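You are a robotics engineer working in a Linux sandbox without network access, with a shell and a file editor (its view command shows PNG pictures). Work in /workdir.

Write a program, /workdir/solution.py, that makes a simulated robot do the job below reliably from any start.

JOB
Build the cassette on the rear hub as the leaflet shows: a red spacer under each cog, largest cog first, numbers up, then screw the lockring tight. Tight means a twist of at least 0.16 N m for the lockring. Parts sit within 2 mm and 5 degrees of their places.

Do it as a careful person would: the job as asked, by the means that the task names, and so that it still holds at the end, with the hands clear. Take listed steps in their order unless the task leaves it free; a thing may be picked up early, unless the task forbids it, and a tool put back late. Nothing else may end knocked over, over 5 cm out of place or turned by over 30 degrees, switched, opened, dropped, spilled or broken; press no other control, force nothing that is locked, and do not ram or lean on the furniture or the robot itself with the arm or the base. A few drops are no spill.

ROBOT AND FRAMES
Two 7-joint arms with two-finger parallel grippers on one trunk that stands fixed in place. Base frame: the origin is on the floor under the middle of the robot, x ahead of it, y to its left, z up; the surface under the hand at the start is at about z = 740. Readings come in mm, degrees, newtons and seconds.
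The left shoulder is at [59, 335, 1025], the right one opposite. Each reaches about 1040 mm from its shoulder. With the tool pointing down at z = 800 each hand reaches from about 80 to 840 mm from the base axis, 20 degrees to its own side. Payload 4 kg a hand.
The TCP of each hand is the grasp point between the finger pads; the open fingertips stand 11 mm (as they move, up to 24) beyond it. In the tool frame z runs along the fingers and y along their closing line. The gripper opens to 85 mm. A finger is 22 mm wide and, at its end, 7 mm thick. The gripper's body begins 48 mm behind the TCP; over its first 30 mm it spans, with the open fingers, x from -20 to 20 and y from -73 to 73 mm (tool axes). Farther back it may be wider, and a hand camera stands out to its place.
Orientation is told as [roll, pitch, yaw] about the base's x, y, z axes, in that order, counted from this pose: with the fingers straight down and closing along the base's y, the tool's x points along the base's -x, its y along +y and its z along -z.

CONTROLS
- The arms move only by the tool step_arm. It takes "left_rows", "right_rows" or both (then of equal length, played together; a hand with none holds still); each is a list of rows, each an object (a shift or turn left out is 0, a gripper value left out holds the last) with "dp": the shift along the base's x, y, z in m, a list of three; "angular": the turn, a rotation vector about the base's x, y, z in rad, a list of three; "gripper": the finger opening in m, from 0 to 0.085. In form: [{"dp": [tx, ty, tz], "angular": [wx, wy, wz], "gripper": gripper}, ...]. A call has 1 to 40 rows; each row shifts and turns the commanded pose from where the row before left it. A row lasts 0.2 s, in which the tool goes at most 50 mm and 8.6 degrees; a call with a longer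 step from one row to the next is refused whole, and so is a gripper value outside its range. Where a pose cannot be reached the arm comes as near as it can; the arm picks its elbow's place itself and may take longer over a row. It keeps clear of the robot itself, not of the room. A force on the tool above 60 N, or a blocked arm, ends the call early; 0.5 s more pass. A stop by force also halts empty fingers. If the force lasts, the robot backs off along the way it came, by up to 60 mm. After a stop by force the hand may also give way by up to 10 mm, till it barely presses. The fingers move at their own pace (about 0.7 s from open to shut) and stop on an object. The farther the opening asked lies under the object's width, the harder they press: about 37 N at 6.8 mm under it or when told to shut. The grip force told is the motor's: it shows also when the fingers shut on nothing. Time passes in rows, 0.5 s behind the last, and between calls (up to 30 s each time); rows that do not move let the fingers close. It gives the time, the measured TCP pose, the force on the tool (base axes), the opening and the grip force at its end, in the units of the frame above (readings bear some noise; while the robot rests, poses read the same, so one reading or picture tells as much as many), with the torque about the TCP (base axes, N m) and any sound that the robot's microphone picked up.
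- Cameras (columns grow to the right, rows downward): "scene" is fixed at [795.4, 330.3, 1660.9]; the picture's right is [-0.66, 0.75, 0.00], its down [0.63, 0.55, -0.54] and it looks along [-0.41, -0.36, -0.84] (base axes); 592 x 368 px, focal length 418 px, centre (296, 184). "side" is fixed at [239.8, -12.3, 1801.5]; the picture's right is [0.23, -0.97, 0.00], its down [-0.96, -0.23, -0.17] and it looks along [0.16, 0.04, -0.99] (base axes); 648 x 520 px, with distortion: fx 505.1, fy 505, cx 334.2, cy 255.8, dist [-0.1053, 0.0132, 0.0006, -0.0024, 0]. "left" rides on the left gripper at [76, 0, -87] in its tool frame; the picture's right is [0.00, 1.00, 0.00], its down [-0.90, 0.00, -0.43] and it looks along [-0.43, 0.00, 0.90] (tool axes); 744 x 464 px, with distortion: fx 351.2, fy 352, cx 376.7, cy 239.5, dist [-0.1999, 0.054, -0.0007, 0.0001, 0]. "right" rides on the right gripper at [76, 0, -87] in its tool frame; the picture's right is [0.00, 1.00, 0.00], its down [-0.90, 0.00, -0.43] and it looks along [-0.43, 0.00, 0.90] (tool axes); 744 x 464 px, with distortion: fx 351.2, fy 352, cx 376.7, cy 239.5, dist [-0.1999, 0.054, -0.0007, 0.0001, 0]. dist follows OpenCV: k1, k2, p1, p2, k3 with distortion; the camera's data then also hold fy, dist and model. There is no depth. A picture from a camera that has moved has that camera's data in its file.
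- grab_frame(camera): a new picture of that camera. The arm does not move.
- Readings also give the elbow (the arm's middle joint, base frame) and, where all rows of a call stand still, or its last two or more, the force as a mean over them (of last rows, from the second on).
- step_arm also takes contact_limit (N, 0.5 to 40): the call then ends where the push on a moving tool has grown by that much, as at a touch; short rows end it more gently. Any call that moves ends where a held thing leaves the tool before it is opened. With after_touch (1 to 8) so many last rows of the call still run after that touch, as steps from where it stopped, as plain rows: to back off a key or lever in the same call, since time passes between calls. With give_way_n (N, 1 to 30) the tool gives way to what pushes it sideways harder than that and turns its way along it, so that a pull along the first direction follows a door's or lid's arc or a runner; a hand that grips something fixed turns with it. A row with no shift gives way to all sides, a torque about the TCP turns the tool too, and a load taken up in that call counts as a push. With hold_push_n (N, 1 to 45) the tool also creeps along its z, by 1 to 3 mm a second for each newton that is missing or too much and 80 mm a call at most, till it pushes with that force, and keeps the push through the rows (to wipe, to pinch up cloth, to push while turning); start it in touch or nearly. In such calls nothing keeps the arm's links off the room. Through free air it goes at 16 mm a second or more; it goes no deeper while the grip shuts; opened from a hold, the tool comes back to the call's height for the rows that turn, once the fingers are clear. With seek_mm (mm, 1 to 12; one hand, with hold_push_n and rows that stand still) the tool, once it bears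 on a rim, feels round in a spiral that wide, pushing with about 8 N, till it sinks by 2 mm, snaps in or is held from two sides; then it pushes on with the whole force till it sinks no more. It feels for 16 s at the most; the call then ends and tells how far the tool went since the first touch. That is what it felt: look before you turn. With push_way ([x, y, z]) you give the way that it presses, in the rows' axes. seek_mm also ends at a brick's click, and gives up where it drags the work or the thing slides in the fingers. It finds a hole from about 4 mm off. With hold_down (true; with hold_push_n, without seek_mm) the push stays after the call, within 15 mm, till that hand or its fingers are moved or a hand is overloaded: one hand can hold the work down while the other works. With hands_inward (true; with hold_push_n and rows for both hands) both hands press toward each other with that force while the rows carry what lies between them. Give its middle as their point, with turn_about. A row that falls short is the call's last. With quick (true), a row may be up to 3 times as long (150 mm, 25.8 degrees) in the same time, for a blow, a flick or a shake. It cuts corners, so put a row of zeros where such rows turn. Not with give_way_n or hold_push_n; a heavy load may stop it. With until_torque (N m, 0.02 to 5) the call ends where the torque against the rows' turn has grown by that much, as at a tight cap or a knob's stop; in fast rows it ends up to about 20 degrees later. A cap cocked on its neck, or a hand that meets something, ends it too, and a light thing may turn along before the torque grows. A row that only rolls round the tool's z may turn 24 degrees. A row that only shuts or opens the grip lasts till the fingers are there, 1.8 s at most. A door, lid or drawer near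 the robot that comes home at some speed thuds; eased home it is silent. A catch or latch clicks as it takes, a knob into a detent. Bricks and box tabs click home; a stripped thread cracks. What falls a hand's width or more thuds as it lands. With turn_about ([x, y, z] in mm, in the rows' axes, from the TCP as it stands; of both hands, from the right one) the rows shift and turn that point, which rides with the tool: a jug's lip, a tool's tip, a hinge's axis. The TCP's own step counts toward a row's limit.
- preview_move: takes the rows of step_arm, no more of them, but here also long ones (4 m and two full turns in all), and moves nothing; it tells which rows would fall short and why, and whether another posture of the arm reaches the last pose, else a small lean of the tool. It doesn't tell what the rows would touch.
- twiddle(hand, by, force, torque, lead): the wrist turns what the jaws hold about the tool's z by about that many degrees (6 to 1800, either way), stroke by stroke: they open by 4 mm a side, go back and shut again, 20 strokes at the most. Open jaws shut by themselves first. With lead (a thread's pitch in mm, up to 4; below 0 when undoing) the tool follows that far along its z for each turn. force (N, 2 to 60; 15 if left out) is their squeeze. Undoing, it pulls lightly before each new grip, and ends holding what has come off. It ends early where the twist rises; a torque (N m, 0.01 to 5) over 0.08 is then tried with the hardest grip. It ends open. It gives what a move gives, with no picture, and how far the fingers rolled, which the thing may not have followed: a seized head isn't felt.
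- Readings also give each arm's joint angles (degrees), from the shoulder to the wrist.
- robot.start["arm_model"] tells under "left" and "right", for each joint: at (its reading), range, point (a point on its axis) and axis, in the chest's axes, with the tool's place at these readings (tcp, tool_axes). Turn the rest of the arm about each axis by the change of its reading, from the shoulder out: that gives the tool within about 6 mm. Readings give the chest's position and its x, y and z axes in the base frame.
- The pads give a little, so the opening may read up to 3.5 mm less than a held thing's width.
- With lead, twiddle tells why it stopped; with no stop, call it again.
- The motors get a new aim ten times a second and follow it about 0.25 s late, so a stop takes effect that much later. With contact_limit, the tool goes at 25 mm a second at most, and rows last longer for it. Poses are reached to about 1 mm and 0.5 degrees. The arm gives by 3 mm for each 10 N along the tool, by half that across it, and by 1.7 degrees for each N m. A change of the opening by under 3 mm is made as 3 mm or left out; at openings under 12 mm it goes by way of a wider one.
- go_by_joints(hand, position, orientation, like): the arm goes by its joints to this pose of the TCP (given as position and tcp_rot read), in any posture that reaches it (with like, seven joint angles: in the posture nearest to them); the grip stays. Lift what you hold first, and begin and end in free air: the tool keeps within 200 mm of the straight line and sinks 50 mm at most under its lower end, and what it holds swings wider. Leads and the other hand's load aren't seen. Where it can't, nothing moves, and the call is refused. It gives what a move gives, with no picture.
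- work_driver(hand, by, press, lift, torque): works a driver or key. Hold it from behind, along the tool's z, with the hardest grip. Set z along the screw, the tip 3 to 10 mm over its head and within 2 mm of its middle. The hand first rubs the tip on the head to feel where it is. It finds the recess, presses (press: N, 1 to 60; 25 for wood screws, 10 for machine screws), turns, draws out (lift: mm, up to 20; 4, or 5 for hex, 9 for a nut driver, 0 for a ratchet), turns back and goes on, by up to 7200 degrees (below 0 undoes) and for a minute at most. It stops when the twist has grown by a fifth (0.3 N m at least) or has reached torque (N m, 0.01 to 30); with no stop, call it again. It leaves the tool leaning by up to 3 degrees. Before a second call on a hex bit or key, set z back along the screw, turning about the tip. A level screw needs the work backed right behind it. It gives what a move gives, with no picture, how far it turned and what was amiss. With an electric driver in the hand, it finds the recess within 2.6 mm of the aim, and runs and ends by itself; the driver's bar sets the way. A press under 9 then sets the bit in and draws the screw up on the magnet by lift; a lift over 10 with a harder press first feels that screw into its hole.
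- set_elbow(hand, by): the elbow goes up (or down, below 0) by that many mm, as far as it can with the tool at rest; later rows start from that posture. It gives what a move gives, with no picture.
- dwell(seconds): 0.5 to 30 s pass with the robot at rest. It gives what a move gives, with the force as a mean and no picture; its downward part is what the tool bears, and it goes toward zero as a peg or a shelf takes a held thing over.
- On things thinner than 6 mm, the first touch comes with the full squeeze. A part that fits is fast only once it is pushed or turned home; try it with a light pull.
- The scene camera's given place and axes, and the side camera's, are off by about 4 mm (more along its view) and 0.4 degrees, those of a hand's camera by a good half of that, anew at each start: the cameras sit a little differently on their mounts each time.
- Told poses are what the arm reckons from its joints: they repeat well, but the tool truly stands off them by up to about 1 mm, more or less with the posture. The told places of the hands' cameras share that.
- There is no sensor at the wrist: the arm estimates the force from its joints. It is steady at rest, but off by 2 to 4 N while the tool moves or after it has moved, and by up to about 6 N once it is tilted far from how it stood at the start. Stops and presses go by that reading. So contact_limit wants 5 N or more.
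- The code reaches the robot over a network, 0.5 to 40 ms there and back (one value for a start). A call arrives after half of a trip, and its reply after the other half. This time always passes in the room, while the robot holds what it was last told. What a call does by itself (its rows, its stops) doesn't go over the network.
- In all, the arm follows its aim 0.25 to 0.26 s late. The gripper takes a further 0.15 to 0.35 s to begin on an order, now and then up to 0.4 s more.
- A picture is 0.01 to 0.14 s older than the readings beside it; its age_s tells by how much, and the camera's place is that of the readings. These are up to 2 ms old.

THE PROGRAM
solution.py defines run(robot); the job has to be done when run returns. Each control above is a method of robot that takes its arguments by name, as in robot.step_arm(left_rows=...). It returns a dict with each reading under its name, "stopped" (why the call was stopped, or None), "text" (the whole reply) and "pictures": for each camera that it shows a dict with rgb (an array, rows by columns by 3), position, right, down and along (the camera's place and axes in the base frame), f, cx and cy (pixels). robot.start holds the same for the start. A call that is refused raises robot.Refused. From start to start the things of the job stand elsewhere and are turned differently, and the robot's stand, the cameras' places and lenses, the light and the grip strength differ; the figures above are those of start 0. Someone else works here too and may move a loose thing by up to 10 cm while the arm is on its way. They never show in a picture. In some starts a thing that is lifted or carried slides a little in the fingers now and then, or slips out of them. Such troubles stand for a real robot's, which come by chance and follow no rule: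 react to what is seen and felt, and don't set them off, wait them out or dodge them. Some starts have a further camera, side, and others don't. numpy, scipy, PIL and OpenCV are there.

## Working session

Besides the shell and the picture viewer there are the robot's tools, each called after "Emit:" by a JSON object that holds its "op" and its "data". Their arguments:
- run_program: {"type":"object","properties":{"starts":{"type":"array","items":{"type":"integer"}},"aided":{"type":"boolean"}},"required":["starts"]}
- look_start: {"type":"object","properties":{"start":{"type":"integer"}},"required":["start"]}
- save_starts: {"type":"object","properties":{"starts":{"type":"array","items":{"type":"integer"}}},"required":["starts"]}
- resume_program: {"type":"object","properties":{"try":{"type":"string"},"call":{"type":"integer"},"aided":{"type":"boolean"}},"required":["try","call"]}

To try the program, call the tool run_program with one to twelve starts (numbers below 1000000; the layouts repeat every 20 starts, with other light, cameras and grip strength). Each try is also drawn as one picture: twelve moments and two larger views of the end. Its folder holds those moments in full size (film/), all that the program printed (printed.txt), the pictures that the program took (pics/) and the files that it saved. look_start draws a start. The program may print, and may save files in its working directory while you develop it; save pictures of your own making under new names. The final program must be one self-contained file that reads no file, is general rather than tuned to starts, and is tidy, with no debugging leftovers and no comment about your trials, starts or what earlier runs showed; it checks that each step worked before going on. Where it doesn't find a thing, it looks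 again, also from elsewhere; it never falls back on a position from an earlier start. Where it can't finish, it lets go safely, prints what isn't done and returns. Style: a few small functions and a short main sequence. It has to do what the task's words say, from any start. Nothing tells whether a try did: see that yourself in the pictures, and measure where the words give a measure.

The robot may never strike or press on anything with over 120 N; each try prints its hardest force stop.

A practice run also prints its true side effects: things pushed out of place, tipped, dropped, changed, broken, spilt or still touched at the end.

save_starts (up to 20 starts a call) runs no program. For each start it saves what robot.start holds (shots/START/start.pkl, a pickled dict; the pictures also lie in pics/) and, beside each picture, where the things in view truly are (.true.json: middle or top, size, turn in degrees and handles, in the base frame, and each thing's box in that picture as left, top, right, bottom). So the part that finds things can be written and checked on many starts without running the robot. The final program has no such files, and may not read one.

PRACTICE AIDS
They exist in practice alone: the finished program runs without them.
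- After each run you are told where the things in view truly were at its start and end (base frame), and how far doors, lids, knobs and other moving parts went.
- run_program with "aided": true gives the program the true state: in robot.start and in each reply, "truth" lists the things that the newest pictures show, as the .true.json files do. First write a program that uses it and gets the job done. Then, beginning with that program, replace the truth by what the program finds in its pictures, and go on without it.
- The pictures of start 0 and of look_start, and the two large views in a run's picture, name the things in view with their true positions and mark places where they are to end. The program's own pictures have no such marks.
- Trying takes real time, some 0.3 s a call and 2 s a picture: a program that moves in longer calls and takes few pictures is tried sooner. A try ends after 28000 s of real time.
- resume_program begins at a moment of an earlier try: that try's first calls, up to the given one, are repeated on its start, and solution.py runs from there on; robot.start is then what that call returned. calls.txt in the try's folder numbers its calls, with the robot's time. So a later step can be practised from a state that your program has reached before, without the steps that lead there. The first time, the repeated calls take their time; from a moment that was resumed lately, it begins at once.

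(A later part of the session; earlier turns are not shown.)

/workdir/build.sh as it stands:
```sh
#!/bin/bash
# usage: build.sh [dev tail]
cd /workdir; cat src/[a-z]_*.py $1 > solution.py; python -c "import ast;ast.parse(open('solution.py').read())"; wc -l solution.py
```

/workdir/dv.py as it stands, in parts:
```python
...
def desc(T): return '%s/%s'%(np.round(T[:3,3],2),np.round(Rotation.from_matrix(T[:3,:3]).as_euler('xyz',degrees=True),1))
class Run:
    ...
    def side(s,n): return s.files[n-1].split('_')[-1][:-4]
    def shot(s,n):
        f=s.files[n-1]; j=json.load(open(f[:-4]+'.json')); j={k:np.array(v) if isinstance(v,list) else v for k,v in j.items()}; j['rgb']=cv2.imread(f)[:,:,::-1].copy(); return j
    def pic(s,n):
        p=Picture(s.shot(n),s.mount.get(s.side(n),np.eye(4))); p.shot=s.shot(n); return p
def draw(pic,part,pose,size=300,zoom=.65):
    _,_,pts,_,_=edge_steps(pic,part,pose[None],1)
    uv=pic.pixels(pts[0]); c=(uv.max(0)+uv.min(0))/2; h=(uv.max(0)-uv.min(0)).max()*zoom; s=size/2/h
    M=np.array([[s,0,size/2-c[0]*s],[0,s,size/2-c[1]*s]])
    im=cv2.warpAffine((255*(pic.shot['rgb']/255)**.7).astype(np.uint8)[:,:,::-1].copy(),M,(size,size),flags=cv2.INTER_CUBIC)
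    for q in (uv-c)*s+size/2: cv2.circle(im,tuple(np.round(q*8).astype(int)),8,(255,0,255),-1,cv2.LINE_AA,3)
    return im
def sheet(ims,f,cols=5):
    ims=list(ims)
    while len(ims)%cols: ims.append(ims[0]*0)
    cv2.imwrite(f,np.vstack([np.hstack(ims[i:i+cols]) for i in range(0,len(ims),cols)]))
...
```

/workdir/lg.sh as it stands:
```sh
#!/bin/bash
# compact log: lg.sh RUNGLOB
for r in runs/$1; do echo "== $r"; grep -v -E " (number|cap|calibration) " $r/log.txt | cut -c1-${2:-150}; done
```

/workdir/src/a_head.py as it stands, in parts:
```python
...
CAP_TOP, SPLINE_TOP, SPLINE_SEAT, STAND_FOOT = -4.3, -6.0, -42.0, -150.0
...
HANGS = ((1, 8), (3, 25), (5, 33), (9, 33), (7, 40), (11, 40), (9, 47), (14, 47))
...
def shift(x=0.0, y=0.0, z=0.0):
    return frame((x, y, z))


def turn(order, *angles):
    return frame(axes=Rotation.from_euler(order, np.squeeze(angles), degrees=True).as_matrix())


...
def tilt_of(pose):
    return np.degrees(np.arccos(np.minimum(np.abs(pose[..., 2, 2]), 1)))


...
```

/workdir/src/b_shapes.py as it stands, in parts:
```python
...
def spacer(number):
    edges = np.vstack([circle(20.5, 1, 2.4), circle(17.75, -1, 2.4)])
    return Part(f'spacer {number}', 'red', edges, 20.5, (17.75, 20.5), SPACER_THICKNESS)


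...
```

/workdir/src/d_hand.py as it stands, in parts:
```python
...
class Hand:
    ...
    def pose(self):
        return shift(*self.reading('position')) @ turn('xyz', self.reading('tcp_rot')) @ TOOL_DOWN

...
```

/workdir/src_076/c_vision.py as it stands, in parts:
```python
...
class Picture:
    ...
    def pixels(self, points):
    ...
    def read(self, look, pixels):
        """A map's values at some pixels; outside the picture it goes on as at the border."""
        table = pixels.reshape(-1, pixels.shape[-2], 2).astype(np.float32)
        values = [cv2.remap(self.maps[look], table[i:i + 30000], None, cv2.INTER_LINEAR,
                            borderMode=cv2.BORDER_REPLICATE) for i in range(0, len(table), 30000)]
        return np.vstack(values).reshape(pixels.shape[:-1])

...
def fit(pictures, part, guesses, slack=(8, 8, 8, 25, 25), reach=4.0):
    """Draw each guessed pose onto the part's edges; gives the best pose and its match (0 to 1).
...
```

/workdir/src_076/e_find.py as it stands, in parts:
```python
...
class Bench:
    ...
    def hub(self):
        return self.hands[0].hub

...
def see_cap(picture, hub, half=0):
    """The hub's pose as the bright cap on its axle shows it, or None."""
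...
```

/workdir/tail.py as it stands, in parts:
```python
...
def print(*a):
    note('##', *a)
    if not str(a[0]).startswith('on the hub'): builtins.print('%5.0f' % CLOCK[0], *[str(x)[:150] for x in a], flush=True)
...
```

View /workdir/runs/078_start303/film.png

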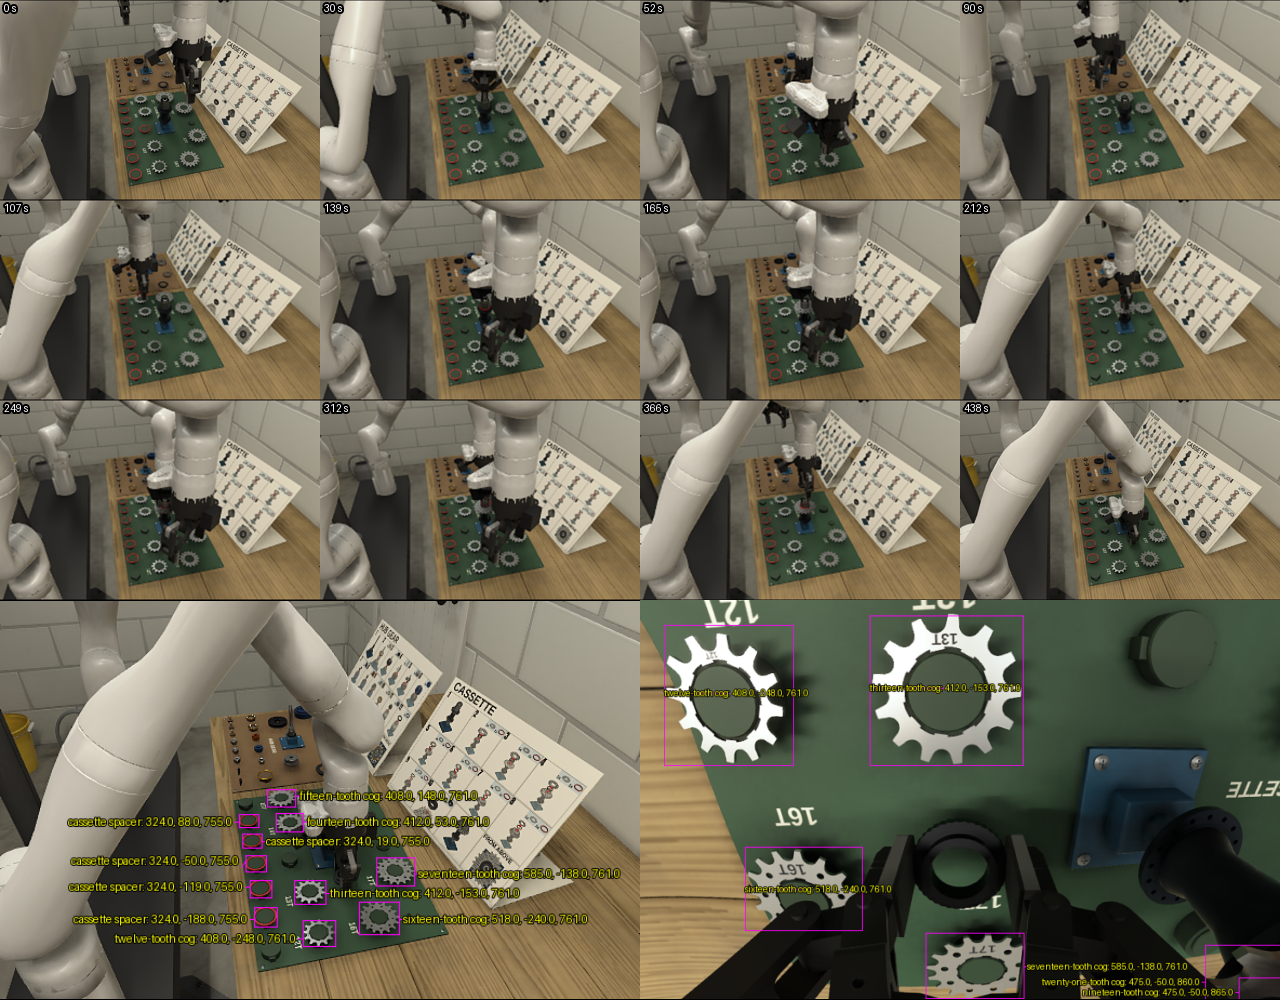

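```bash
cd /workdir && for s in 300 302 305 306 308 311 313; do ./lg.sh "078_start$s" 170 | grep -E "==|LEFT|seated|pressed|found|examine spacer|##|picked" | grep -v "cog" | head -40; done; cat crop.py mont.py
```

```text
== runs/078_start300
   60 p13 found lockring [645.4, -1.0, 753.9]/[0.3, -1.5, -0.2] 0.88
   83 p14 found lockring [645.4, -1.0, 753.9]/[0.3, -1.5, -0.2] 0.88
   95 p16 examine spacer 1 [440.9, 0.2, 758.0]/[-0.0, 0.0, -0.0] 0.89 [0.7960484027862549, 0.9092443585395813] TRUE cassette  [442.0, 0.0, 755.0] -90.0 0
  102 p16 picked [440.3, 0.0, 770.2]/[-0.4, 0.2, 0.1] 41.0 [1.4, 0.0, 0.5]
  110 p17 ## spacer 1 LEFT 2.4 off
  115 p18 seated [-0.0, 0.1, -2.2]/[0.7, 0.2, 0.0] 0.05
  124 p18 pressed -38.77 [0.7, 3.2, 2.0]
  128 p19 seated [-0.0, 0.1, -1.1]/[0.8, 0.2, 0.0] 0.06
  166 p26 found spacer 1 [526.3, 0.4, 884.8]/[-26.3, 21.8, -0.0] 1.0
  176 p28 examine spacer 1 [527.4, 3.0, 885.2]/[-27.1, 17.0, -7.4] 0.71 [0.43359026312828064, 0.9858427047729492] TRUE cassette  [527.0, 2.0, 884.0] -84.0 31
  184 p28 picked [531.3, 8.4, 895.4]/[2.4, 31.2, 57.0] 41.0 [1.5, 0.5, 1.2]
  205 p30 seated [0.1, 0.0, 0.7]/[-0.4, -0.7, 0.0] 0.49
  205 p30 ## on the hub: spacer 1
  221 p32 picked [587.8, 190.9, 766.1]/[0.3, 0.1, 17.0] 87.0 [1.8, 0.8, 0.4]
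  246 p35 seated [-0.0, -0.0, 0.2]/[0.2, -0.0, -2.0] 0.89
  253 p37 examine spacer 2 [372.9, -206.4, 757.3]/[0.0, 0.0, 0.1] 0.91 [0.794671356678009, 0.9537420272827148] TRUE cassette  [374.0, -207.0, 755.0] -90.0 0
  259 p37 picked [373.3, -207.1, 768.8]/[-0.1, -0.2, -19.8] 41.0 [-0.3, -0.6, -1.2]
  270 p38 ## spacer 2 LEFT 3.5 off
  274 p39 seated [0.0, -0.2, 8.5]/[-1.2, -0.8, 0.0] 0.1
  284 p39 pressed -31.07 [0.1, -0.8, 1.3]
  288 p40 seated [0.1, 0.1, 1.2]/[0.3, 0.2, 0.0] 0.04
  298 p42 found spacer 2 [526.2, -12.2, 867.6]/[-50.7, -31.1, 6.2] 0.86
  308 p44 examine spacer 2 [522.3, -12.1, 874.0]/[2.5, 28.8, -4.0] 0.47 [0.8925817608833313, 0.03889409080147743] TRUE cassette  [523.0, -16.0, 876.0] -8.0 68
  324 p44 picked [530.0, -9.2, 889.4]/[23.8, -7.0, 115.6] 51.5 [-0.2, 2.6, 0.5]
  325 p44 ## spacer 2: the grasp missed
  330 p45 seated [0.0, 0.1, 1.7]/[0.1, 0.1, 0.0] 0.05
  339 p47 found spacer 2 [526.1, -12.2, 868.3]/[-53.1, -25.1, 12.7] 0.85
  345 p49 examine spacer 2 [520.0, -2.3, 883.2]/[0.0, -0.0, 0.2] 0.19 [0.15537802875041962, 0.17664949595928192] TRUE cassette  [523.0, -16.0, 876.0] -8.0 68
  345 p49 ## spacer 2: it is not where it was seen
  349 p50 seated [0.0, 0.1, 0.1]/[0.4, -0.0, -0.0] 0.05
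  402 p58 found spacer 2 [522.2, -13.4, 876.4]/[16.3, 33.2, 4.9] 0.76
  412 p60 examine spacer 2 [525.4, 0.2, 882.6]/[0.0, -0.0, -8.3] 0.17 [0.13126806914806366, 0.14558841288089752] TRUE cassette  [523.0, -16.0, 876.0] -8.0 68
  412 p60 ## spacer 2: it is not where it was seen
  417 p61 seated [0.1, 0.1, 1.0]/[0.3, 0.3, 0.0] 0.05
  517 p73 ## Stopped not found: spacer 2
== runs/078_start302
   65 p13 found lockring [652.5, -31.5, 754.4]/[-1.9, 1.0, -0.1] 0.88
   82 p15 examine spacer 1 [541.0, 50.9, 757.5]/[-0.0, 0.0, 0.6] 0.96 [0.8801608085632324, 0.9501662254333496] TRUE cassette  [541.0, 51.0, 755.0] -91.0 0
   88 p15 picked [540.5, 50.7, 769.8]/[0.1, -0.4, 0.6] 40.9 [-0.9, -0.9, 1.1]
   97 p16 ## spacer 1 LEFT 3.2 off
  102 p17 seated [-0.0, 0.0, -0.4]/[0.4, 0.0, 0.0] 0.05
  110 p17 pressed -5.68 [-1.9, -1.6, 7.3]
  114 p18 seated [-0.0, 0.1, 0.1]/[0.8, 0.1, 0.0] 0.04
  162 p25 found spacer 1 [628.0, 49.1, 884.8]/[-6.5, 32.8, 7.5] 0.92
  168 p27 examine spacer 1 [628.8, 51.0, 886.1]/[-3.3, 32.0, 9.7] 0.92 [0.9899603724479675, 0.8453347086906433] TRUE cassette  [628.0, 51.0, 885.0] -88.0 33
  176 p27 picked [631.3, 52.4, 898.3]/[3.0, -12.1, -168.9] 40.9 [0.9, 1.3, 3.1]
  213 p33 seated [0.2, 0.1, 9.2]/[0.2, 0.8, 0.0] 0.11
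  220 p33 pressed -13.28 [1.0, -1.3, 2.5]
  224 p34 seated [0.1, 0.0, 6.4]/[0.1, -0.4, 0.0] 0.07
  225 p35 found spacer 1 [623.8, 50.3, 886.2]/[-9.9, -0.8, -2.4] 0.92
  228 p37 examine spacer 1 [624.3, 50.7, 886.3]/[-12.1, 0.5, -1.1] 0.92 [0.9994098544120789, 0.8453729152679443] TRUE cassette  [625.0, 50.0, 884.0] -104.0 12
  235 p37 picked [624.8, 53.5, 898.3]/[-9.0, 8.2, 38.3] 40.9 [1.1, -0.4, 1.1]
  256 p39 seated [-0.1, -0.0, 0.0]/[-0.5, -0.8, 0.0] 0.55
  256 p39 ## on the hub: spacer 1
  271 p41 picked [686.8, 244.4, 766.9]/[0.2, -0.2, 25.7] 86.8 [2.1, 1.6, 1.3]
  295 p44 seated [-0.2, 0.0, 1.1]/[0.2, 0.3, 0.4] 0.88
  303 p46 examine spacer 2 [474.1, -156.8, 757.1]/[0.0, 0.0, -0.5] 0.91 [0.8455104827880859, 0.8366739153862] TRUE cassette  [474.0, -157.0, 755.0] -90.0 0
  313 p46 picked [472.0, -158.8, 768.7]/[0.1, 10.3, -120.5] 40.3 [0.2, -1.3, 3.5]
  324 p47 ## spacer 2 LEFT 4.1 off
  333 p48 seated [0.2, 1.6, 0.7]/[8.7, 2.0, 0.2] 0.44
  342 p48 pressed -37.48 [-0.5, 3.3, 0.8]
  346 p49 seated [-0.0, 0.0, -0.8]/[-0.3, -0.5, 0.0] 0.12
  384 p56 found spacer 2 [621.1, 67.5, 880.1]/[0.7, 19.3, 6.1] 0.84
  391 p58 examine spacer 2 [620.3, 70.9, 876.5]/[-60.5, 10.7, -8.1] 0.28 [0.0516175739467144, 0.50437992811203] TRUE cassette  [621.0, 69.0, 877.0] 2.0 90
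  391 p58 ## spacer 2: it is not where it was seen
  395 p59 seated [-0.0, -0.0, -0.7]/[-0.4, -0.6, 0.0] 0.13
  433 p66 found spacer 2 [620.6, 66.5, 879.3]/[-0.8, 18.3, 0.2] 0.67
  441 p68 examine spacer 2 [621.0, 70.6, 877.8]/[-58.9, -2.0, -14.7] 0.29 [0.0679636150598526, 0.5123130083084106] TRUE cassette  [621.0, 69.0, 877.0] 2.0 90
  441 p68 ## spacer 2: it is not where it was seen
  445 p69 seated [-0.0, -0.0, -0.9]/[-0.6, -0.5, 0.0] 0.11
  531 p81 ## Stopped not found: spacer 2
== runs/078_start305
   66 p13 found lockring [694.3, 50.3, 753.9]/[-1.8, -0.7, -0.6] 0.85
   83 p15 examine spacer 1 [490.8, 50.2, 757.4]/[-0.0, 0.0, -0.1] 0.93 [0.8902928233146667, 0.9451786875724792] TRUE cassette  [492.0, 50.0, 755.0] -90.0 0
   90 p15 picked [490.6, 49.7, 770.0]/[0.1, 0.1, -0.1] 40.8 [0.3, 0.2, 1.6]
   98 p16 ## spacer 1 LEFT 4.3 off
  103 p17 seated [-0.2, -0.8, 7.3]/[-2.4, -0.2, 0.0] 0.15
  112 p17 pressed -40.98 [-2.7, -4.5, 0.2]
  115 p18 seated [-0.0, 0.0, -0.3]/[-0.0, -0.1, 0.0] 0.04
  117 p19 found spacer 1 [575.7, -31.3, 746.6]/[0.9, 0.7, 0.0] 0.92
  123 p21 examine spacer 1 [576.0, -31.3, 747.7]/[0.0, 0.0, 0.3] 1.0 [1.0, 0.9993242621421814] TRUE cassette  [577.0, -31.0, 745.0] -82.0 0
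  136 p21 picked [575.6, -33.8, 768.6]/[-0.2, -9.9, 60.2] 40.0 [-2.3, -2.0, 3.0]
  137 p21 ## spacer 1: it slipped out of the fingers
  142 p22 seated [-0.0, -0.0, -0.1]/[-0.0, -0.0, 0.0] 0.03
  143 p23 found spacer 1 [581.8, -34.2, 746.5]/[0.7, 0.7, 0.3] 0.92
  149 p25 examine spacer 1 [582.5, -34.2, 748.6]/[0.0, 0.0, 0.0] 1.0 [1.0, 0.9990630745887756] TRUE cassette  [583.0, -34.0, 745.0] -82.0 0
  158 p25 picked [583.1, -34.7, 766.9]/[0.0, -0.0, 99.9] 41.2 [-1.3, 0.0, 3.7]
  159 p25 ## spacer 1: it slipped out of the fingers
  164 p26 seated [-0.0, 0.0, -0.2]/[-0.0, -0.0, 0.0] 0.03
  166 p27 found spacer 1 [589.2, -33.1, 747.0]/[0.6, 0.5, 0.0] 0.92
  177 p29 examine spacer 1 [588.9, -31.5, 748.1]/[0.0, -0.0, 0.1] 1.0 [0.9997736811637878, 0.9942054748535156] TRUE cassette  [590.0, -33.0, 745.0] -82.0 0
  185 p29 picked [589.9, -31.5, 766.9]/[0.0, 0.1, -119.9] 40.8 [-1.9, 1.0, 2.1]
  209 p31 seated [-0.1, 0.0, 0.5]/[-0.8, -0.9, 0.0] 0.56
  209 p31 ## on the hub: spacer 1
  231 p33 picked [636.1, 243.7, 767.4]/[0.2, -0.2, 25.7] 86.8 [3.1, 0.1, 1.2]
  256 p36 seated [-0.4, 0.0, 1.3]/[-0.0, -0.1, -0.2] 0.89
  263 p38 examine spacer 2 [423.0, -155.9, 759.3]/[0.0, 0.0, -0.5] 0.81 [0.7362759709358215, 0.8128058314323425] TRUE cassette  [424.0, -157.0, 755.0] -90.0 0
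  274 p38 picked [422.8, -155.9, 772.0]/[0.1, 0.0, -80.8] 40.8 [-1.5, 0.0, -0.1]
  284 p39 ## spacer 2 LEFT 3.7 off
  290 p40 seated [0.1, 0.7, 1.9]/[5.0, 6.8, 0.3] 0.37
  300 p40 pressed -37.88 [-2.8, 1.6, 8.0]
  305 p41 seated [0.0, -0.0, 0.4]/[-0.2, -0.8, 0.0] 0.11
  344 p48 found spacer 2 [570.0, 66.7, 880.3]/[1.9, 21.6, 7.2] 0.82
  352 p50 examine spacer 2 [570.2, 70.5, 880.2]/[-36.4, 17.6, -0.4] 0.31 [0.05548448860645294, 0.5604290962219238] TRUE cassette  [570.0, 69.0, 877.0] -180.0 90
  361 p50 picked [576.3, 77.8, 889.8]/[13.8, 37.8, 90.4] 40.8 [4.5, -0.3, 1.0]
  368 p51 ## spacer 2: it is not seen in the fingers
  383 p52 seated [0.0, 0.0, 0.1]/[-0.0, -0.0, 0.0] 0.02
  384 p53 found spacer 2 [421.4, -158.5, 751.9]/[-5.5, -6.5, 0.1] 0.73
  391 p55 examine spacer 2 [421.6, -153.4, 759.0]/[-5.0, -7.0, 0.3] 0.96 [0.9497787952423096, 0.9655510783195496] TRUE cassette  [422.0, -155.0, 756.0] -178.0 10
  404 p55 picked [420.4, -151.7, 770.2]/[8.6, -0.9, -120.0] 40.8 [-0.5, 0.5, 1.0]
  430 p57 seated [0.1, -0.0, 0.3]/[-1.4, -1.2, 0.0] 0.58
== runs/078_start306
   67 p13 found lockring [452.8, -46.9, 754.6]/[-0.9, -1.2, 0.3] 0.87
   83 p15 examine spacer 1 [343.1, 49.9, 757.2]/[-0.0, 0.0, -0.3] 0.88 [0.81145840883255, 0.931821882724762] TRUE cassette  [342.0, 50.0, 755.0] -90.0 0
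   93 p15 picked [343.9, 49.6, 769.6]/[0.2, -0.3, -0.0] 40.7 [1.5, -1.2, -0.3]
  100 p16 ## spacer 1 LEFT 3.9 off
  105 p17 seated [-0.0, 0.6, 7.1]/[2.3, 0.9, 0.0] 0.14
  114 p17 pressed -36.88 [3.2, -0.1, 6.9]
  119 p18 seated [-0.0, 0.5, 6.6]/[1.1, -0.7, -0.0] 0.12
  163 p25 found spacer 1 [426.9, 69.4, 870.3]/[7.3, 21.4, -2.2] 0.76
  171 p27 examine spacer 1 [427.4, 73.4, 870.4]/[-41.4, 15.7, -6.8] 0.35 [0.09770100563764572, 0.5967186093330383] TRUE cassette  [425.0, 71.0, 867.0] 0.0 90
  181 p27 picked [438.9, 78.4, 881.6]/[-7.9, 43.2, 56.6] 32.3 [11.7, -8.8, -1.4]
  184 p27 ## spacer 1: the grasp missed
  189 p28 seated [-0.0, 0.0, -0.7]/[-0.0, -0.1, -0.0] 0.06
  191 p29 found spacer 1 [491.2, 174.8, 747.9]/[-0.9, 0.3, 0.0] 0.86
  198 p31 examine spacer 1 [490.8, 175.8, 748.1]/[-0.0, 0.0, 0.0] 0.89 [0.969624936580658, 0.8030620217323303] TRUE cassette  [490.0, 175.0, 745.0] -23.0 0
  205 p31 picked [491.5, 175.4, 766.4]/[-0.1, -0.0, 119.9] 40.7 [3.2, 0.5, 3.3]
  229 p33 seated [0.1, -0.0, 0.9]/[-1.3, -0.9, 0.0] 0.54
  229 p33 ## on the hub: spacer 1
  244 p35 picked [488.2, 245.0, 765.8]/[0.1, 0.4, 25.9] 86.7 [2.8, -1.3, 2.7]
  269 p38 seated [-0.2, 0.3, 1.0]/[-0.1, 0.0, 0.8] 0.9
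  276 p40 examine spacer 2 [273.2, -156.9, 756.8]/[0.0, 0.0, 0.5] 0.92 [0.8050947785377502, 0.8990788459777832] TRUE cassette  [274.0, -157.0, 755.0] -90.0 0
  282 p40 picked [275.2, -158.4, 768.9]/[0.1, 10.1, -39.5] 40.7 [0.1, 0.0, 1.2]
  292 p41 ## spacer 2 LEFT 3.2 off
  298 p42 seated [0.1, 0.8, 2.2]/[6.9, 6.6, 0.4] 0.38
  307 p42 pressed -35.18 [-0.3, 1.3, 4.3]
  312 p43 seated [-0.0, 0.4, 6.6]/[1.6, -0.7, -0.0] 0.12
  351 p50 found spacer 2 [411.6, 69.7, 880.0]/[3.1, 19.9, 0.1] 0.91
  357 p52 examine spacer 2 [409.2, 62.8, 876.1]/[0.0, 0.0, 2.7] 0.15 [0.049523577094078064, 0.22578878700733185] TRUE cassette  [410.0, 71.0, 877.0] 171.0 90
  357 p52 ## spacer 2: it is not where it was seen
  362 p53 seated [-0.0, 0.4, 5.6]/[1.3, -0.6, -0.0] 0.13
  399 p60 found spacer 2 [411.8, 69.8, 880.1]/[2.8, 20.1, 0.1] 0.75
  405 p62 examine spacer 2 [408.9, 62.7, 875.6]/[0.0, 0.0, 0.6] 0.11 [0.040005382150411606, 0.24512195587158203] TRUE cassette  [410.0, 71.0, 877.0] 171.0 90
  405 p62 ## spacer 2: it is not where it was seen
  410 p63 seated [-0.0, 0.4, 6.6]/[1.8, -0.6, -0.0] 0.12
  447 p70 found spacer 2 [411.5, 69.7, 880.0]/[2.7, 20.1, 0.1] 0.61
  454 p72 examine spacer 2 [409.8, 62.1, 876.5]/[0.0, 0.0, 0.9] 0.15 [0.05577994883060455, 0.2389853447675705] TRUE cassette  [410.0, 71.0, 877.0] 171.0 90
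  454 p72 ## spacer 2: it is not where it was seen
  459 p73 seated [-0.0, 0.4, 6.4]/[1.6, -0.6, -0.0] 0.12
  534 p85 ## Stopped not found: spacer 2
== runs/078_start308
   69 p13 found lockring [594.9, 48.4, 753.8]/[-1.0, -0.9, -0.3] 0.88
   86 p15 examine spacer 1 [392.3, 49.3, 757.0]/[-0.0, 0.0, -0.2] 0.91 [0.820040225982666, 0.9538329243659973] TRUE cassette  [392.0, 50.0, 755.0] -90.0 0
   92 p15 picked [392.4, 49.4, 768.3]/[-0.2, 0.1, -0.1] 40.8 [-0.1, -2.0, 2.3]
  101 p16 ## spacer 1 LEFT 1.2 off
  106 p17 seated [0.1, 0.0, 3.9]/[0.3, -0.4, -0.0] 0.05
  114 p17 pressed -10.38 [1.4, 2.2, 2.6]
  117 p18 seated [0.0, 0.0, 4.3]/[0.6, -0.3, -0.0] 0.06
  131 p20 found spacer 1 [477.1, 50.3, 885.1]/[9.1, 8.7, 2.4] 0.82
  140 p22 examine spacer 1 [475.6, 48.5, 886.2]/[9.3, 9.7, 0.2] 0.95 [1.0, 0.8988285660743713] TRUE cassette  [475.0, 50.0, 884.0] -92.0 15
  147 p22 picked [477.5, 47.3, 898.7]/[13.5, 1.5, 39.2] 40.8 [-0.3, 0.2, 3.8]
  166 p24 seated [-0.1, 0.0, 0.5]/[-0.0, -1.0, 0.0] 0.5
  166 p24 ## on the hub: spacer 1
  181 p26 picked [537.3, 243.7, 767.5]/[-0.1, -0.4, 25.3] 86.4 [3.8, 0.3, 0.7]
  206 p29 seated [-0.3, 0.3, 1.0]/[0.1, 0.0, 0.3] 0.89
  213 p31 examine spacer 2 [324.5, -157.4, 757.1]/[-0.0, 0.0, -0.0] 0.91 [0.8114288449287415, 0.9733403325080872] TRUE cassette  [324.0, -157.0, 755.0] -90.0 0
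  220 p31 picked [325.3, -157.3, 769.7]/[0.0, -0.3, 0.4] 40.8 [-2.2, 0.9, -0.6]
  229 p32 ## spacer 2 LEFT 2.7 off
  234 p33 seated [0.1, 0.4, 8.5]/[6.0, 3.8, 0.2] 0.13
  242 p33 pressed -24.88 [-0.3, 1.9, 0.4]
  246 p34 seated [0.1, 0.3, 10.7]/[6.1, 3.8, 0.2] 0.22
  250 p35 found spacer 2 [477.6, 53.5, 880.7]/[-39.6, -4.6, -4.9] 0.93
  256 p37 examine spacer 2 [475.2, 55.0, 884.6]/[-40.5, -3.9, -4.8] 0.65 [0.303078293800354, 1.0] TRUE cassette  [475.0, 54.0, 884.0] -90.0 40
  265 p37 picked [474.9, 62.1, 893.1]/[3.5, 40.6, 94.6] 40.8 [1.3, 0.1, 1.6]
  287 p39 seated [0.2, 0.0, 0.5]/[0.4, -0.8, -0.0] 0.57
  287 p39 ## on the hub: spacer 2
  299 p41 picked [585.0, 138.5, 766.7]/[0.0, 0.1, 18.7] 80.8 [1.8, 0.8, 2.3]
  322 p44 seated [-0.5, -0.0, 0.5]/[-0.0, -0.6, -0.1] 0.74
  327 p46 examine spacer 3 [324.5, 256.5, 757.2]/[-0.0, 0.0, 3.6] 0.84 [0.7545694708824158, 0.7701401114463806] TRUE cassette  [324.0, 257.0, 755.0] -90.0 0
  334 p46 picked [326.3, 257.7, 768.7]/[0.1, 9.7, 23.6] 40.8 [0.8, 2.1, 1.9]
  344 p47 ## spacer 3 LEFT 2.3 off
  349 p48 seated [-0.1, -0.2, -0.8]/[-1.2, -1.1, 0.0] 0.19
  359 p48 pressed -33.18 [1.0, -2.5, 3.2]
  363 p49 seated [0.0, -0.0, 2.1]/[-0.5, -0.4, 0.0] 0.06
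  397 p56 found spacer 3 [474.8, 30.8, 885.9]/[-18.6, 17.5, -11.1] 0.63
  405 p58 examine spacer 3 [473.7, 25.8, 883.0]/[-0.0, 0.0, -1.1] 0.08 [0.048295602202415466, 0.077294260263443] TRUE cassette  [474.0, 32.0, 882.0] 180.0 90
  405 p58 ## spacer 3: it is not where it was seen
  409 p59 seated [0.0, 0.1, -0.3]/[0.2, -0.3, -0.0] 0.05
  456 p67 found spacer 3 [474.8, 33.8, 883.9]/[-9.9, 26.7, -5.4] 0.68
  463 p69 examine spacer 3 [475.5, 29.4, 884.0]/[47.3, 17.1, 15.4] 0.35 [0.024526730179786682, 0.6669263243675232] TRUE cassette  [474.0, 32.0, 882.0] 180.0 90
== runs/078_start311
   73 p13 found lockring [440.1, -10.5, 758.0]/[-0.9, 1.3, -0.5] 0.9
   97 p14 found lockring [440.1, -10.5, 758.0]/[-0.9, 1.3, -0.5] 0.9
  103 p16 examine spacer 1 [341.1, -98.5, 760.3]/[-0.0, 0.0, -0.6] 0.84 [0.7657227516174316, 0.8361448645591736] TRUE cassette  [342.0, -100.0, 755.0] -90.0 0
  110 p16 picked [340.9, -98.8, 772.3]/[-0.4, 0.2, -0.7] 41.2 [1.9, -0.7, 0.1]
  118 p17 ## spacer 1 LEFT 2.4 off
  123 p18 seated [-0.0, -0.2, -1.9]/[-1.0, 0.4, -0.0] 0.05
  131 p18 pressed -31.79 [-1.7, -4.4, -1.4]
  135 p19 seated [-0.1, -0.6, 11.2]/[-2.2, -0.5, 0.0] 0.11
  189 p27 found spacer 1 [426.1, -116.8, 869.8]/[-3.3, 17.9, -4.7] 0.78
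  194 p29 examine spacer 1 [427.0, -104.5, 865.9]/[0.0, 0.0, 1.4] 0.14 [0.10969016700983047, 0.1538059115409851] TRUE cassette  [426.0, -121.0, 868.0] -179.0 90
  194 p29 ## spacer 1: it is not where it was seen
  203 p30 seated [-0.0, -0.2, 3.1]/[-0.8, -0.0, 0.0] 0.02
  269 p38 found spacer 1 [426.3, -117.1, 870.2]/[-1.3, 18.1, 2.2] 0.62
  279 p40 examine spacer 1 [425.1, -121.5, 871.5]/[39.2, -0.3, 6.3] 0.34 [0.08167790621519089, 0.5917501449584961] TRUE cassette  [426.0, -121.0, 868.0] -179.0 90
  289 p40 picked [426.1, -129.3, 881.5]/[8.1, 38.3, -70.9] 40.5 [0.9, 2.0, 1.2]
  296 p41 ## spacer 1: it is not seen in the fingers
  311 p42 seated [-0.0, -0.0, -0.1]/[-0.0, -0.0, 0.0] 0.01
  332 p44 found spacer 1 [478.9, -130.2, 753.5]/[0.5, 2.6, -0.9] 0.76
  337 p46 examine spacer 1 [483.0, -129.2, 748.3]/[-0.0, 0.0, 0.9] 0.52 [0.05960879102349281, 0.9705943465232849] TRUE cassette  [483.0, -130.0, 745.0] 47.0 0
  353 p46 picked [490.1, -131.0, 771.7]/[-0.2, -19.8, 160.9] 29.5 [0.3, -1.1, 6.2]
  355 p46 ## spacer 1: the grasp missed
  363 p47 seated [-0.0, 0.0, -0.0]/[0.0, -0.0, -0.0] 0.02
  374 p49 found spacer 1 [479.3, -129.6, 752.3]/[0.4, 2.6, -0.8] 0.74
  380 p51 examine spacer 1 [482.6, -128.1, 748.6]/[-0.0, 0.0, -0.4] 0.5 [0.02933027595281601, 0.9656341075897217] TRUE cassette  [483.0, -130.0, 745.0] 48.0 0
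  391 p51 picked [488.7, -132.5, 769.2]/[0.1, 29.5, -40.5] 40.0 [-2.1, 3.0, 2.5]
  392 p51 ## spacer 1: it slipped out of the fingers
  397 p52 seated [-0.0, 0.0, -0.1]/[0.0, -0.0, -0.0] 0.02
  408 p54 found spacer 1 [479.7, -132.4, 750.9]/[-0.1, 2.2, 0.4] 0.79
  417 p56 examine spacer 1 [483.0, -131.6, 749.5]/[-0.0, -0.0, 0.4] 1.0 [0.9973397254943848, 0.9947088360786438] TRUE cassette  [482.0, -133.0, 745.0] 39.0 0
  425 p56 picked [487.0, -132.3, 770.8]/[0.0, -9.7, 160.3] 29.5 [-1.1, 0.9, 9.2]
  427 p56 ## spacer 1: the grasp missed
  435 p57 seated [-0.0, -0.0, -0.2]/[-0.0, -0.0, 0.0] 0.02
  449 p59 found spacer 1 [479.2, -130.9, 752.0]/[0.1, 2.2, 0.4] 0.75
  460 p61 examine spacer 1 [482.9, -130.6, 747.8]/[0.0, 0.0, -0.1] 1.0 [1.0, 0.983966052532196] TRUE cassette  [482.0, -131.0, 745.0] 39.0 0
  468 p61 picked [487.1, -134.6, 772.3]/[-0.2, -19.8, 119.9] 29.3 [-1.2, 0.8, -0.7]
  470 p61 ## spacer 1: the grasp missed
  479 p62 seated [-0.0, 0.0, -0.0]/[0.0, -0.1, -0.0] 0.03
  492 p64 found spacer 1 [482.7, -129.2, 751.5]/[0.0, 1.4, 0.3] 0.75
  501 p66 examine spacer 1 [484.3, -129.1, 748.8]/[-0.0, 0.0, -0.1] 0.99 [1.0, 0.9708033204078674] TRUE cassette  [484.0, -130.0, 745.0] 40.0 0
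== runs/078_start313
   73 p13 found lockring [744.7, -100.2, 754.3]/[0.8, -2.0, 0.6] 0.87
   96 p14 found lockring [744.7, -100.2, 754.3]/[0.8, -2.0, 0.6] 0.87
  110 p16 examine spacer 1 [542.8, -100.5, 757.3]/[-0.0, 0.0, 0.1] 0.84 [0.7563387751579285, 0.8848361968994141] TRUE cassette  [542.0, -100.0, 755.0] -90.0 0
  116 p16 picked [542.6, -99.9, 769.8]/[0.1, 0.2, 0.1] 40.9 [1.7, -2.3, 1.6]
  124 p17 ## spacer 1 LEFT 3.2 off
  129 p18 seated [-0.0, 0.5, 7.6]/[2.3, 0.5, 0.0] 0.22
  138 p18 pressed -41.89 [1.6, 2.2, 5.4]
  142 p19 seated [0.0, -0.0, 0.3]/[0.0, -0.1, -0.0] 0.05
  147 p20 found spacer 1 [627.2, 3.1, 746.6]/[-0.6, -0.7, -0.0] 0.9
  155 p22 examine spacer 1 [626.8, 2.6, 747.4]/[-0.0, -0.0, 0.1] 1.0 [0.9965001940727234, 1.0] TRUE cassette  [626.0, 3.0, 745.0] 119.0 180
  163 p22 picked [627.0, 2.8, 766.0]/[-0.1, -0.0, -39.9] 40.9 [1.3, -1.4, 5.5]
  185 p24 seated [-0.2, -0.0, 0.8]/[-0.3, -1.1, 0.0] 0.52
  185 p24 ## on the hub: spacer 1
  203 p26 picked [674.8, 106.0, 763.9]/[-0.1, 10.1, 77.2] 86.8 [-3.3, 2.5, 0.1]
  235 p29 seated [-0.4, 0.5, 0.8]/[0.1, -0.0, -0.3] 0.9
  239 p31 examine spacer 2 [474.8, -307.4, 756.9]/[0.0, 0.0, -0.1] 0.83 [0.7165793776512146, 0.9366323351860046] TRUE cassette  [474.0, -307.0, 755.0] -90.0 0
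  250 p31 picked [475.2, -307.5, 769.6]/[-0.1, -0.3, -59.8] 40.9 [0.9, -0.2, 1.9]
  259 p32 ## spacer 2 LEFT 2.9 off
  265 p33 seated [0.1, -0.7, 19.2]/[-2.2, -6.9, 0.1] 0.53
  275 p33 pressed -35.28 [2.9, -2.8, 11.5]
  280 p34 seated [-0.0, -0.2, 3.8]/[-1.0, -0.4, 0.0] 0.1
  337 p42 found spacer 2 [616.3, -118.3, 879.8]/[7.0, 9.6, 2.8] 0.85
  345 p44 examine spacer 2 [617.4, -122.6, 879.1]/[59.4, 23.4, 10.7] 0.21 [0.04613099992275238, 0.3829984664916992] TRUE cassette  [616.0, -120.0, 877.0] 9.0 90
  345 p44 ## spacer 2: it is not where it was seen
  349 p45 seated [0.0, -0.2, 4.4]/[-1.1, -0.5, 0.0] 0.1
  415 p53 found spacer 2 [616.0, -118.1, 879.2]/[7.1, 10.4, -3.3] 0.71
  423 p55 examine spacer 2 [615.5, -108.1, 874.7]/[-0.0, 0.0, -3.1] 0.11 [0.07096794992685318, 0.16100668907165527] TRUE cassette  [616.0, -120.0, 877.0] 9.0 90
  423 p55 ## spacer 2: it is not where it was seen
  427 p56 seated [0.0, -0.1, 6.1]/[-1.4, -0.7, 0.0] 0.12
  527 p68 ## Stopped not found: spacer 2
# crop.py RUN n n n ... [-h half] : crops round the hub's top
exec(open('dv.py').read())
R=Run(sys.argv[1]); ims=[]
for n in map(int,sys.argv[2:]):
    p=R.pic(n); hub=R.hub[R.side(n)][:3,3]+[0,0,-6]; c=p.pixels(hub); h=45*p.focal[0]/np.linalg.norm(hub-p.pose[:3,3]); s=200/h
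    im=cv2.warpAffine((255*(p.shot['rgb']/255)**.7).astype(np.uint8)[:,:,::-1].copy(),np.array([[s,0,200-c[0]*s],[0,s,200-c[1]*s]]),(400,400),flags=cv2.INTER_CUBIC)
    cv2.putText(im,'p%d'%n,(5,20),0,.7,(0,255,255),2); ims.append(im)
sheet(ims,'v/a.png',4)
import sys,cv2,numpy as np
# usage: mont.py out cols scale files...   (file may be name@x0,y0,x1,y1)
out,cols,sc=sys.argv[1],int(sys.argv[2]),float(sys.argv[3]); g=1.0
fs=sys.argv[4:]
if fs[0].startswith('g='): g=float(fs[0][2:]); fs=fs[1:]
ims=[]
for f in fs:
    box=None
    if '@' in f: f,b=f.split('@'); box=list(map(int,b.split(',')))
    im=cv2.imread(f)
    if box: im=im[box[1]:box[3],box[0]:box[2]]
    im=(255*(im/255.)**g).astype(np.uint8)
    im=cv2.resize(im,None,fx=sc,fy=sc,interpolation=cv2.INTER_CUBIC if sc>1 else cv2.INTER_AREA)
    cv2.putText(im,f.split('/')[-1][:-4],(3,14),0,.5,(0,255,255),1); ims.append(im)
h=max(i.shape[0] for i in ims); w=max(i.shape[1] for i in ims)
rows=-(-len(ims)//cols); M=np.zeros((rows*h,cols*w,3),np.uint8)
for k,i in enumerate(ims): M[k//cols*h:k//cols*h+i.shape[0],k%cols*w:k%cols*w+i.shape[1]]=i
cv2.imwrite(out,M)
```

```bash
cd /workdir && cat dv.py; ./build.sh dev.py; python - <<'E'
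import sys
sys.argv=['x']
exec(open('dv.py').read())
ims=[]
for run,ns in [('300',[18,39]),('302',[17,48]),('303',[28,43]),('305',[17,40]),('306',[17,42]),('308',[17,33,48]),('311',[18]),('313',[18,33])]:
    R=Run('078_start'+run)
    for n in ns:
        p=R.pic(n); hub=R.hub[R.side(n)][:3,3]+[0,0,-6]; c=p.pixels(hub); h=45*p.focal[0]/np.linalg.norm(hub-p.pose[:3,3]); s=150/h
        im=cv2.warpAffine((255*(p.shot['rgb']/255)**.7).astype(np.uint8)[:,:,::-1].copy(),np.array([[s,0,150-c[0]*s],[0,s,150-c[1]*s]]),(300,300),flags=cv2.INTER_CUBIC)
        cv2.putText(im,run+' p%d'%n,(5,20),0,.7,(0,255,255),2); ims.append(im)
sheet(ims,'v/a.png',4)
E
```

```text
import sys,glob,pickle,time,json,re
exec(''.join(open(f).read() for f in sorted(glob.glob('src/[a-z]_*.py'))))
np.set_printoptions(precision=2,suppress=True,linewidth=170)
def note(*a): pass
def desc(T): return '%s/%s'%(np.round(T[:3,3],2),np.round(Rotation.from_matrix(T[:3,:3]).as_euler('xyz',degrees=True),1))
class Run:
    def __init__(s,name):
        s.d=glob.glob('runs/'+name)[0]; s.files=[f for f in sorted(glob.glob(s.d+'/pics/*.png'),key=lambda f:int(f.split('/')[-1].split('_')[0])) if not f.split('/')[-1].startswith('000_')]
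        s.log=open(s.d+'/log.txt').read().split('\n'); s.mount={}; s.hub={}
        for l in s.log:
            if ' calibration ' in l:
                v=np.array(json.loads(l[l.index('['):l.index(']')+1])); side=s.side(int(l.split()[1][1:])); s.mount[side]=shift(*v[3:6])@turn('xyz',v[6:]); s.hub[side]=shift(*v[:3])
    def side(s,n): return s.files[n-1].split('_')[-1][:-4]
    def shot(s,n):
        f=s.files[n-1]; j=json.load(open(f[:-4]+'.json')); j={k:np.array(v) if isinstance(v,list) else v for k,v in j.items()}; j['rgb']=cv2.imread(f)[:,:,::-1].copy(); return j
    def pic(s,n):
        p=Picture(s.shot(n),s.mount.get(s.side(n),np.eye(4))); p.shot=s.shot(n); return p
def draw(pic,part,pose,size=300,zoom=.65):
    _,_,pts,_,_=edge_steps(pic,part,pose[None],1)
    uv=pic.pixels(pts[0]); c=(uv.max(0)+uv.min(0))/2; h=(uv.max(0)-uv.min(0)).max()*zoom; s=size/2/h
    M=np.array([[s,0,size/2-c[0]*s],[0,s,size/2-c[1]*s]])
    im=cv2.warpAffine((255*(pic.shot['rgb']/255)**.7).astype(np.uint8)[:,:,::-1].copy(),M,(size,size),flags=cv2.INTER_CUBIC)
    for q in (uv-c)*s+size/2: cv2.circle(im,tuple(np.round(q*8).astype(int)),8,(255,0,255),-1,cv2.LINE_AA,3)
    return im
def sheet(ims,f,cols=5):
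    ims=list(ims)
    while len(ims)%cols: ims.append(ims[0]*0)
    cv2.imwrite(f,np.vstack([np.hstack(ims[i:i+cols]) for i in range(0,len(ims),cols)]))
def offsets_at(p,part,pose,reach=1.2):
    steps,off,*_=edge_steps(p,part,pose[None],reach); sh=np.maximum(steps[0],1e-4)**3
    return sh@off/sh.sum(-1),steps[0].max(-1)
XY={21:(570,186),19:(635,90),17:(635,-88),16:(568,-190),15:(458,198),14:(462,103),13:(462,-103),12:(458,-198)}
1294 solution.py
```

View /workdir/v/a.png

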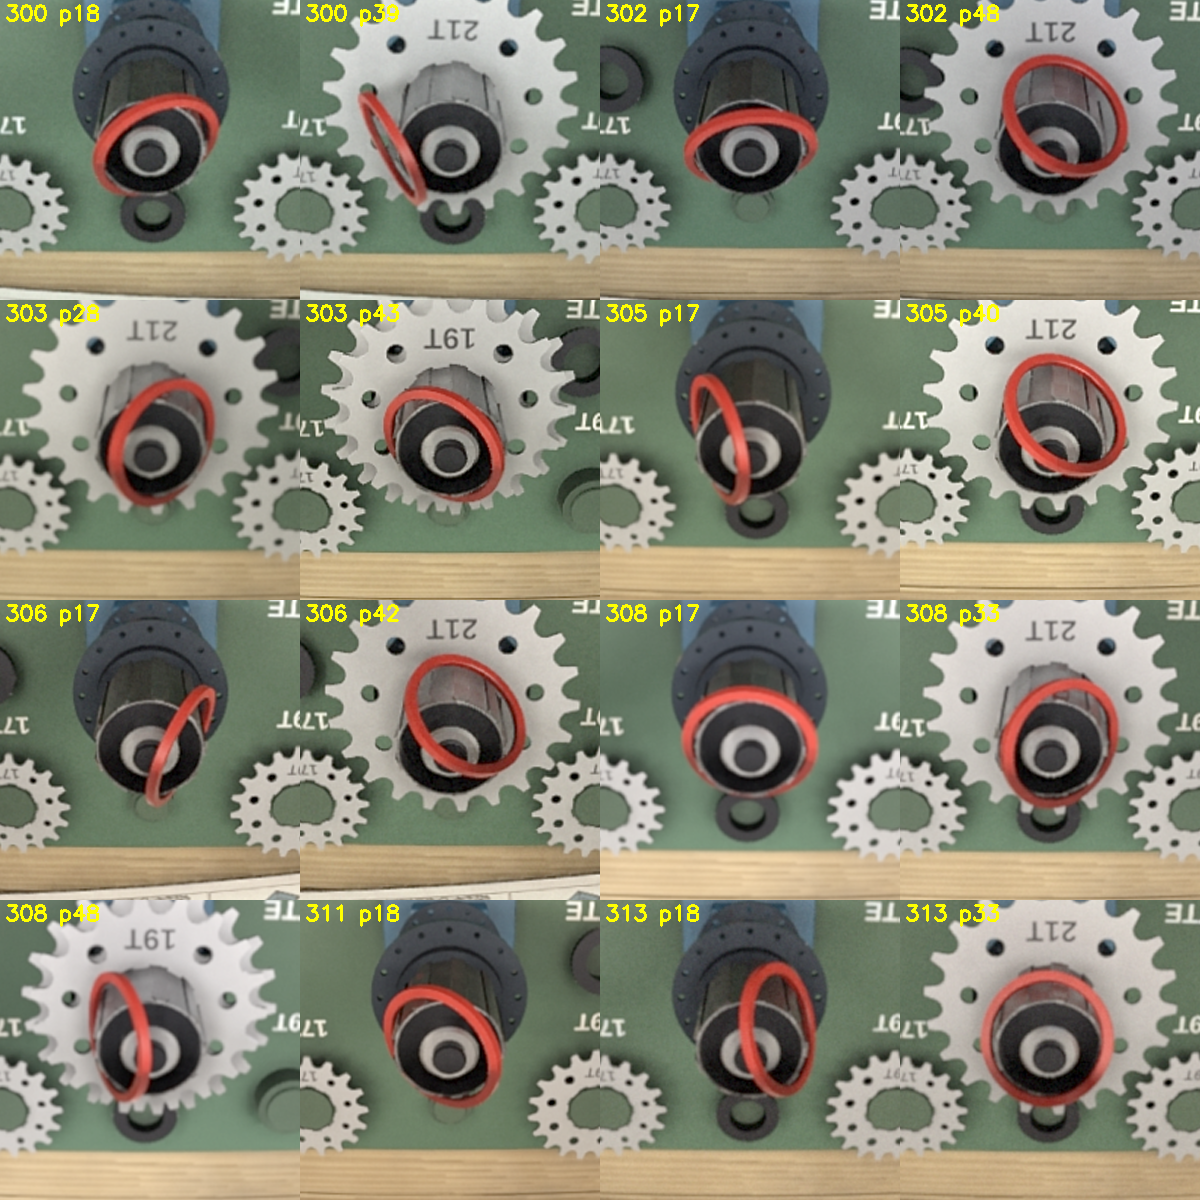

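```bash
cd /workdir && cat ed.py; cat > t40.py <<'E'
exec(open('dv.py').read())
ims=[]
H=HANGS+((16,62),)
part=spacer(1)
hangs = np.array([turn('z', way) @ shift(off, 0, SPLINE_TOP + 1.5 - .4 * off) @ turn('zy', -way, tilt) @ spin for way, (off, tilt), spin in product(range(0, 360, 12), H, part.spins)])
for run,ns in [('300',[18,39]),('302',[17,48]),('303',[28,43]),('305',[17,40]),('306',[17,42]),('308',[17,33,48]),('311',[18]),('313',[18,33]),('305',[18,22]),('303',[35,50])]:
    R=Run('078_start'+run)
    for n in ns:
        p=R.pic(n); hub=see_cap(p,R.hub[R.side(n)]); ok=hub is not None
        hub=hub if ok else R.hub[R.side(n)]
        pose,m=fit([p],part,hub@hangs,(3,3,3,10,10),3)
        print(run,n,ok,desc(np.linalg.inv(hub)@pose),round(float(tilt_of(pose))),round(float(m),2))
        im=draw(p,part,pose,240); cv2.putText(im,run+' p%d %.2f'%(n,m),(5,20),0,.6,(0,255,255),2); ims.append(im)
sheet(ims,'v/a.png',5)
E
python t40.py
```

```text
def sub(f,*pairs):
    f=__import__('glob').glob('/workdir/src/'+f+'_*.py')[0] if len(f)==1 else f
    s=open(f).read()
    for a,b in zip(pairs[::2],pairs[1::2]):
        assert s.count(a)==1,(f,s.count(a),a); s=s.replace(a,b)
    open(f,'w').write(s)
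def between(f,a,b,new):
    f=__import__('glob').glob('/workdir/src/'+f+'_*.py')[0]
    s=open(f).read(); i=s.index(a); j=s.index(b,i) if b else len(s)
    open(f,'w').write(s[:i]+new+s[j:])
300 18 True [ 2.75  2.77 -9.8 ]/[-25.5  16.9  -7.2] 30 0.61
300 39 True [ 0.43  0.61 -4.67]/[-3.1 -0.2 -0.1] 3 0.13
302 17 True [ 3.9   0.61 -8.55]/[-7.6 29.3 -2.2] 30 0.56
302 48 True [-10.25   5.69 -13.55]/[-53.7 -32.5  42.1] 60 0.93
303 28 True [  0.96   5.84 -11.19]/[-39.5  -8.5  -8.2] 40 0.74
303 43 True [ 1.77 -3.52 -9.45]/[29.1  8.2  3.6] 30 0.74
305 17 True [ -0.25 -11.31 -11.89]/[59.8  5.3 -1.1] 60 0.45
305 40 True [ -9.7    5.8  -14.08]/[-55.4 -36.   38.5] 63 0.94
306 17 True [  1.6   11.05 -10.33]/[-59.2  16.6  -4.2] 61 0.37
306 42 True [ -9.63   5.42 -14.22]/[-59.2 -27.5  45.8] 63 0.93
308 17 True [ 1.11 -0.29 -8.77]/[4.1 7.9 0.7] 9 0.78
308 33 True [ 0.    4.77 -8.89]/[-30.7  -9.6  -4.5] 32 0.86
308 48 True [  1.09 -12.43 -16.33]/[60.6 -7.9 -3. ] 61 0.55
311 18 True [ 0.37 -3.95 -6.62]/[32.1  7.2 -1.6] 33 0.77
313 18 True [ -3.75  11.06 -14.07]/[-60.2 -14.8  15.4] 61 0.7
313 33 True [-2.28  0.02 -9.34]/[-14.1 -24.5  -2.7] 28 0.98
305 18 True [-2.43  3.3  -6.33]/[-5.6  0.2  0.1] 6 0.09
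305 22 True [-2.66 -2.97 -6.3 ]/[ 4.6 -2.  -0.1] 5 0.09
303 35 True [ -5.51  -1.57 -20.01]/[ 26.1 -31.1 -18.5] 40 0.53
303 50 True [ -4.63  -1.41 -18.76]/[ 24.5 -33.9 -18.1] 41 0.52
```

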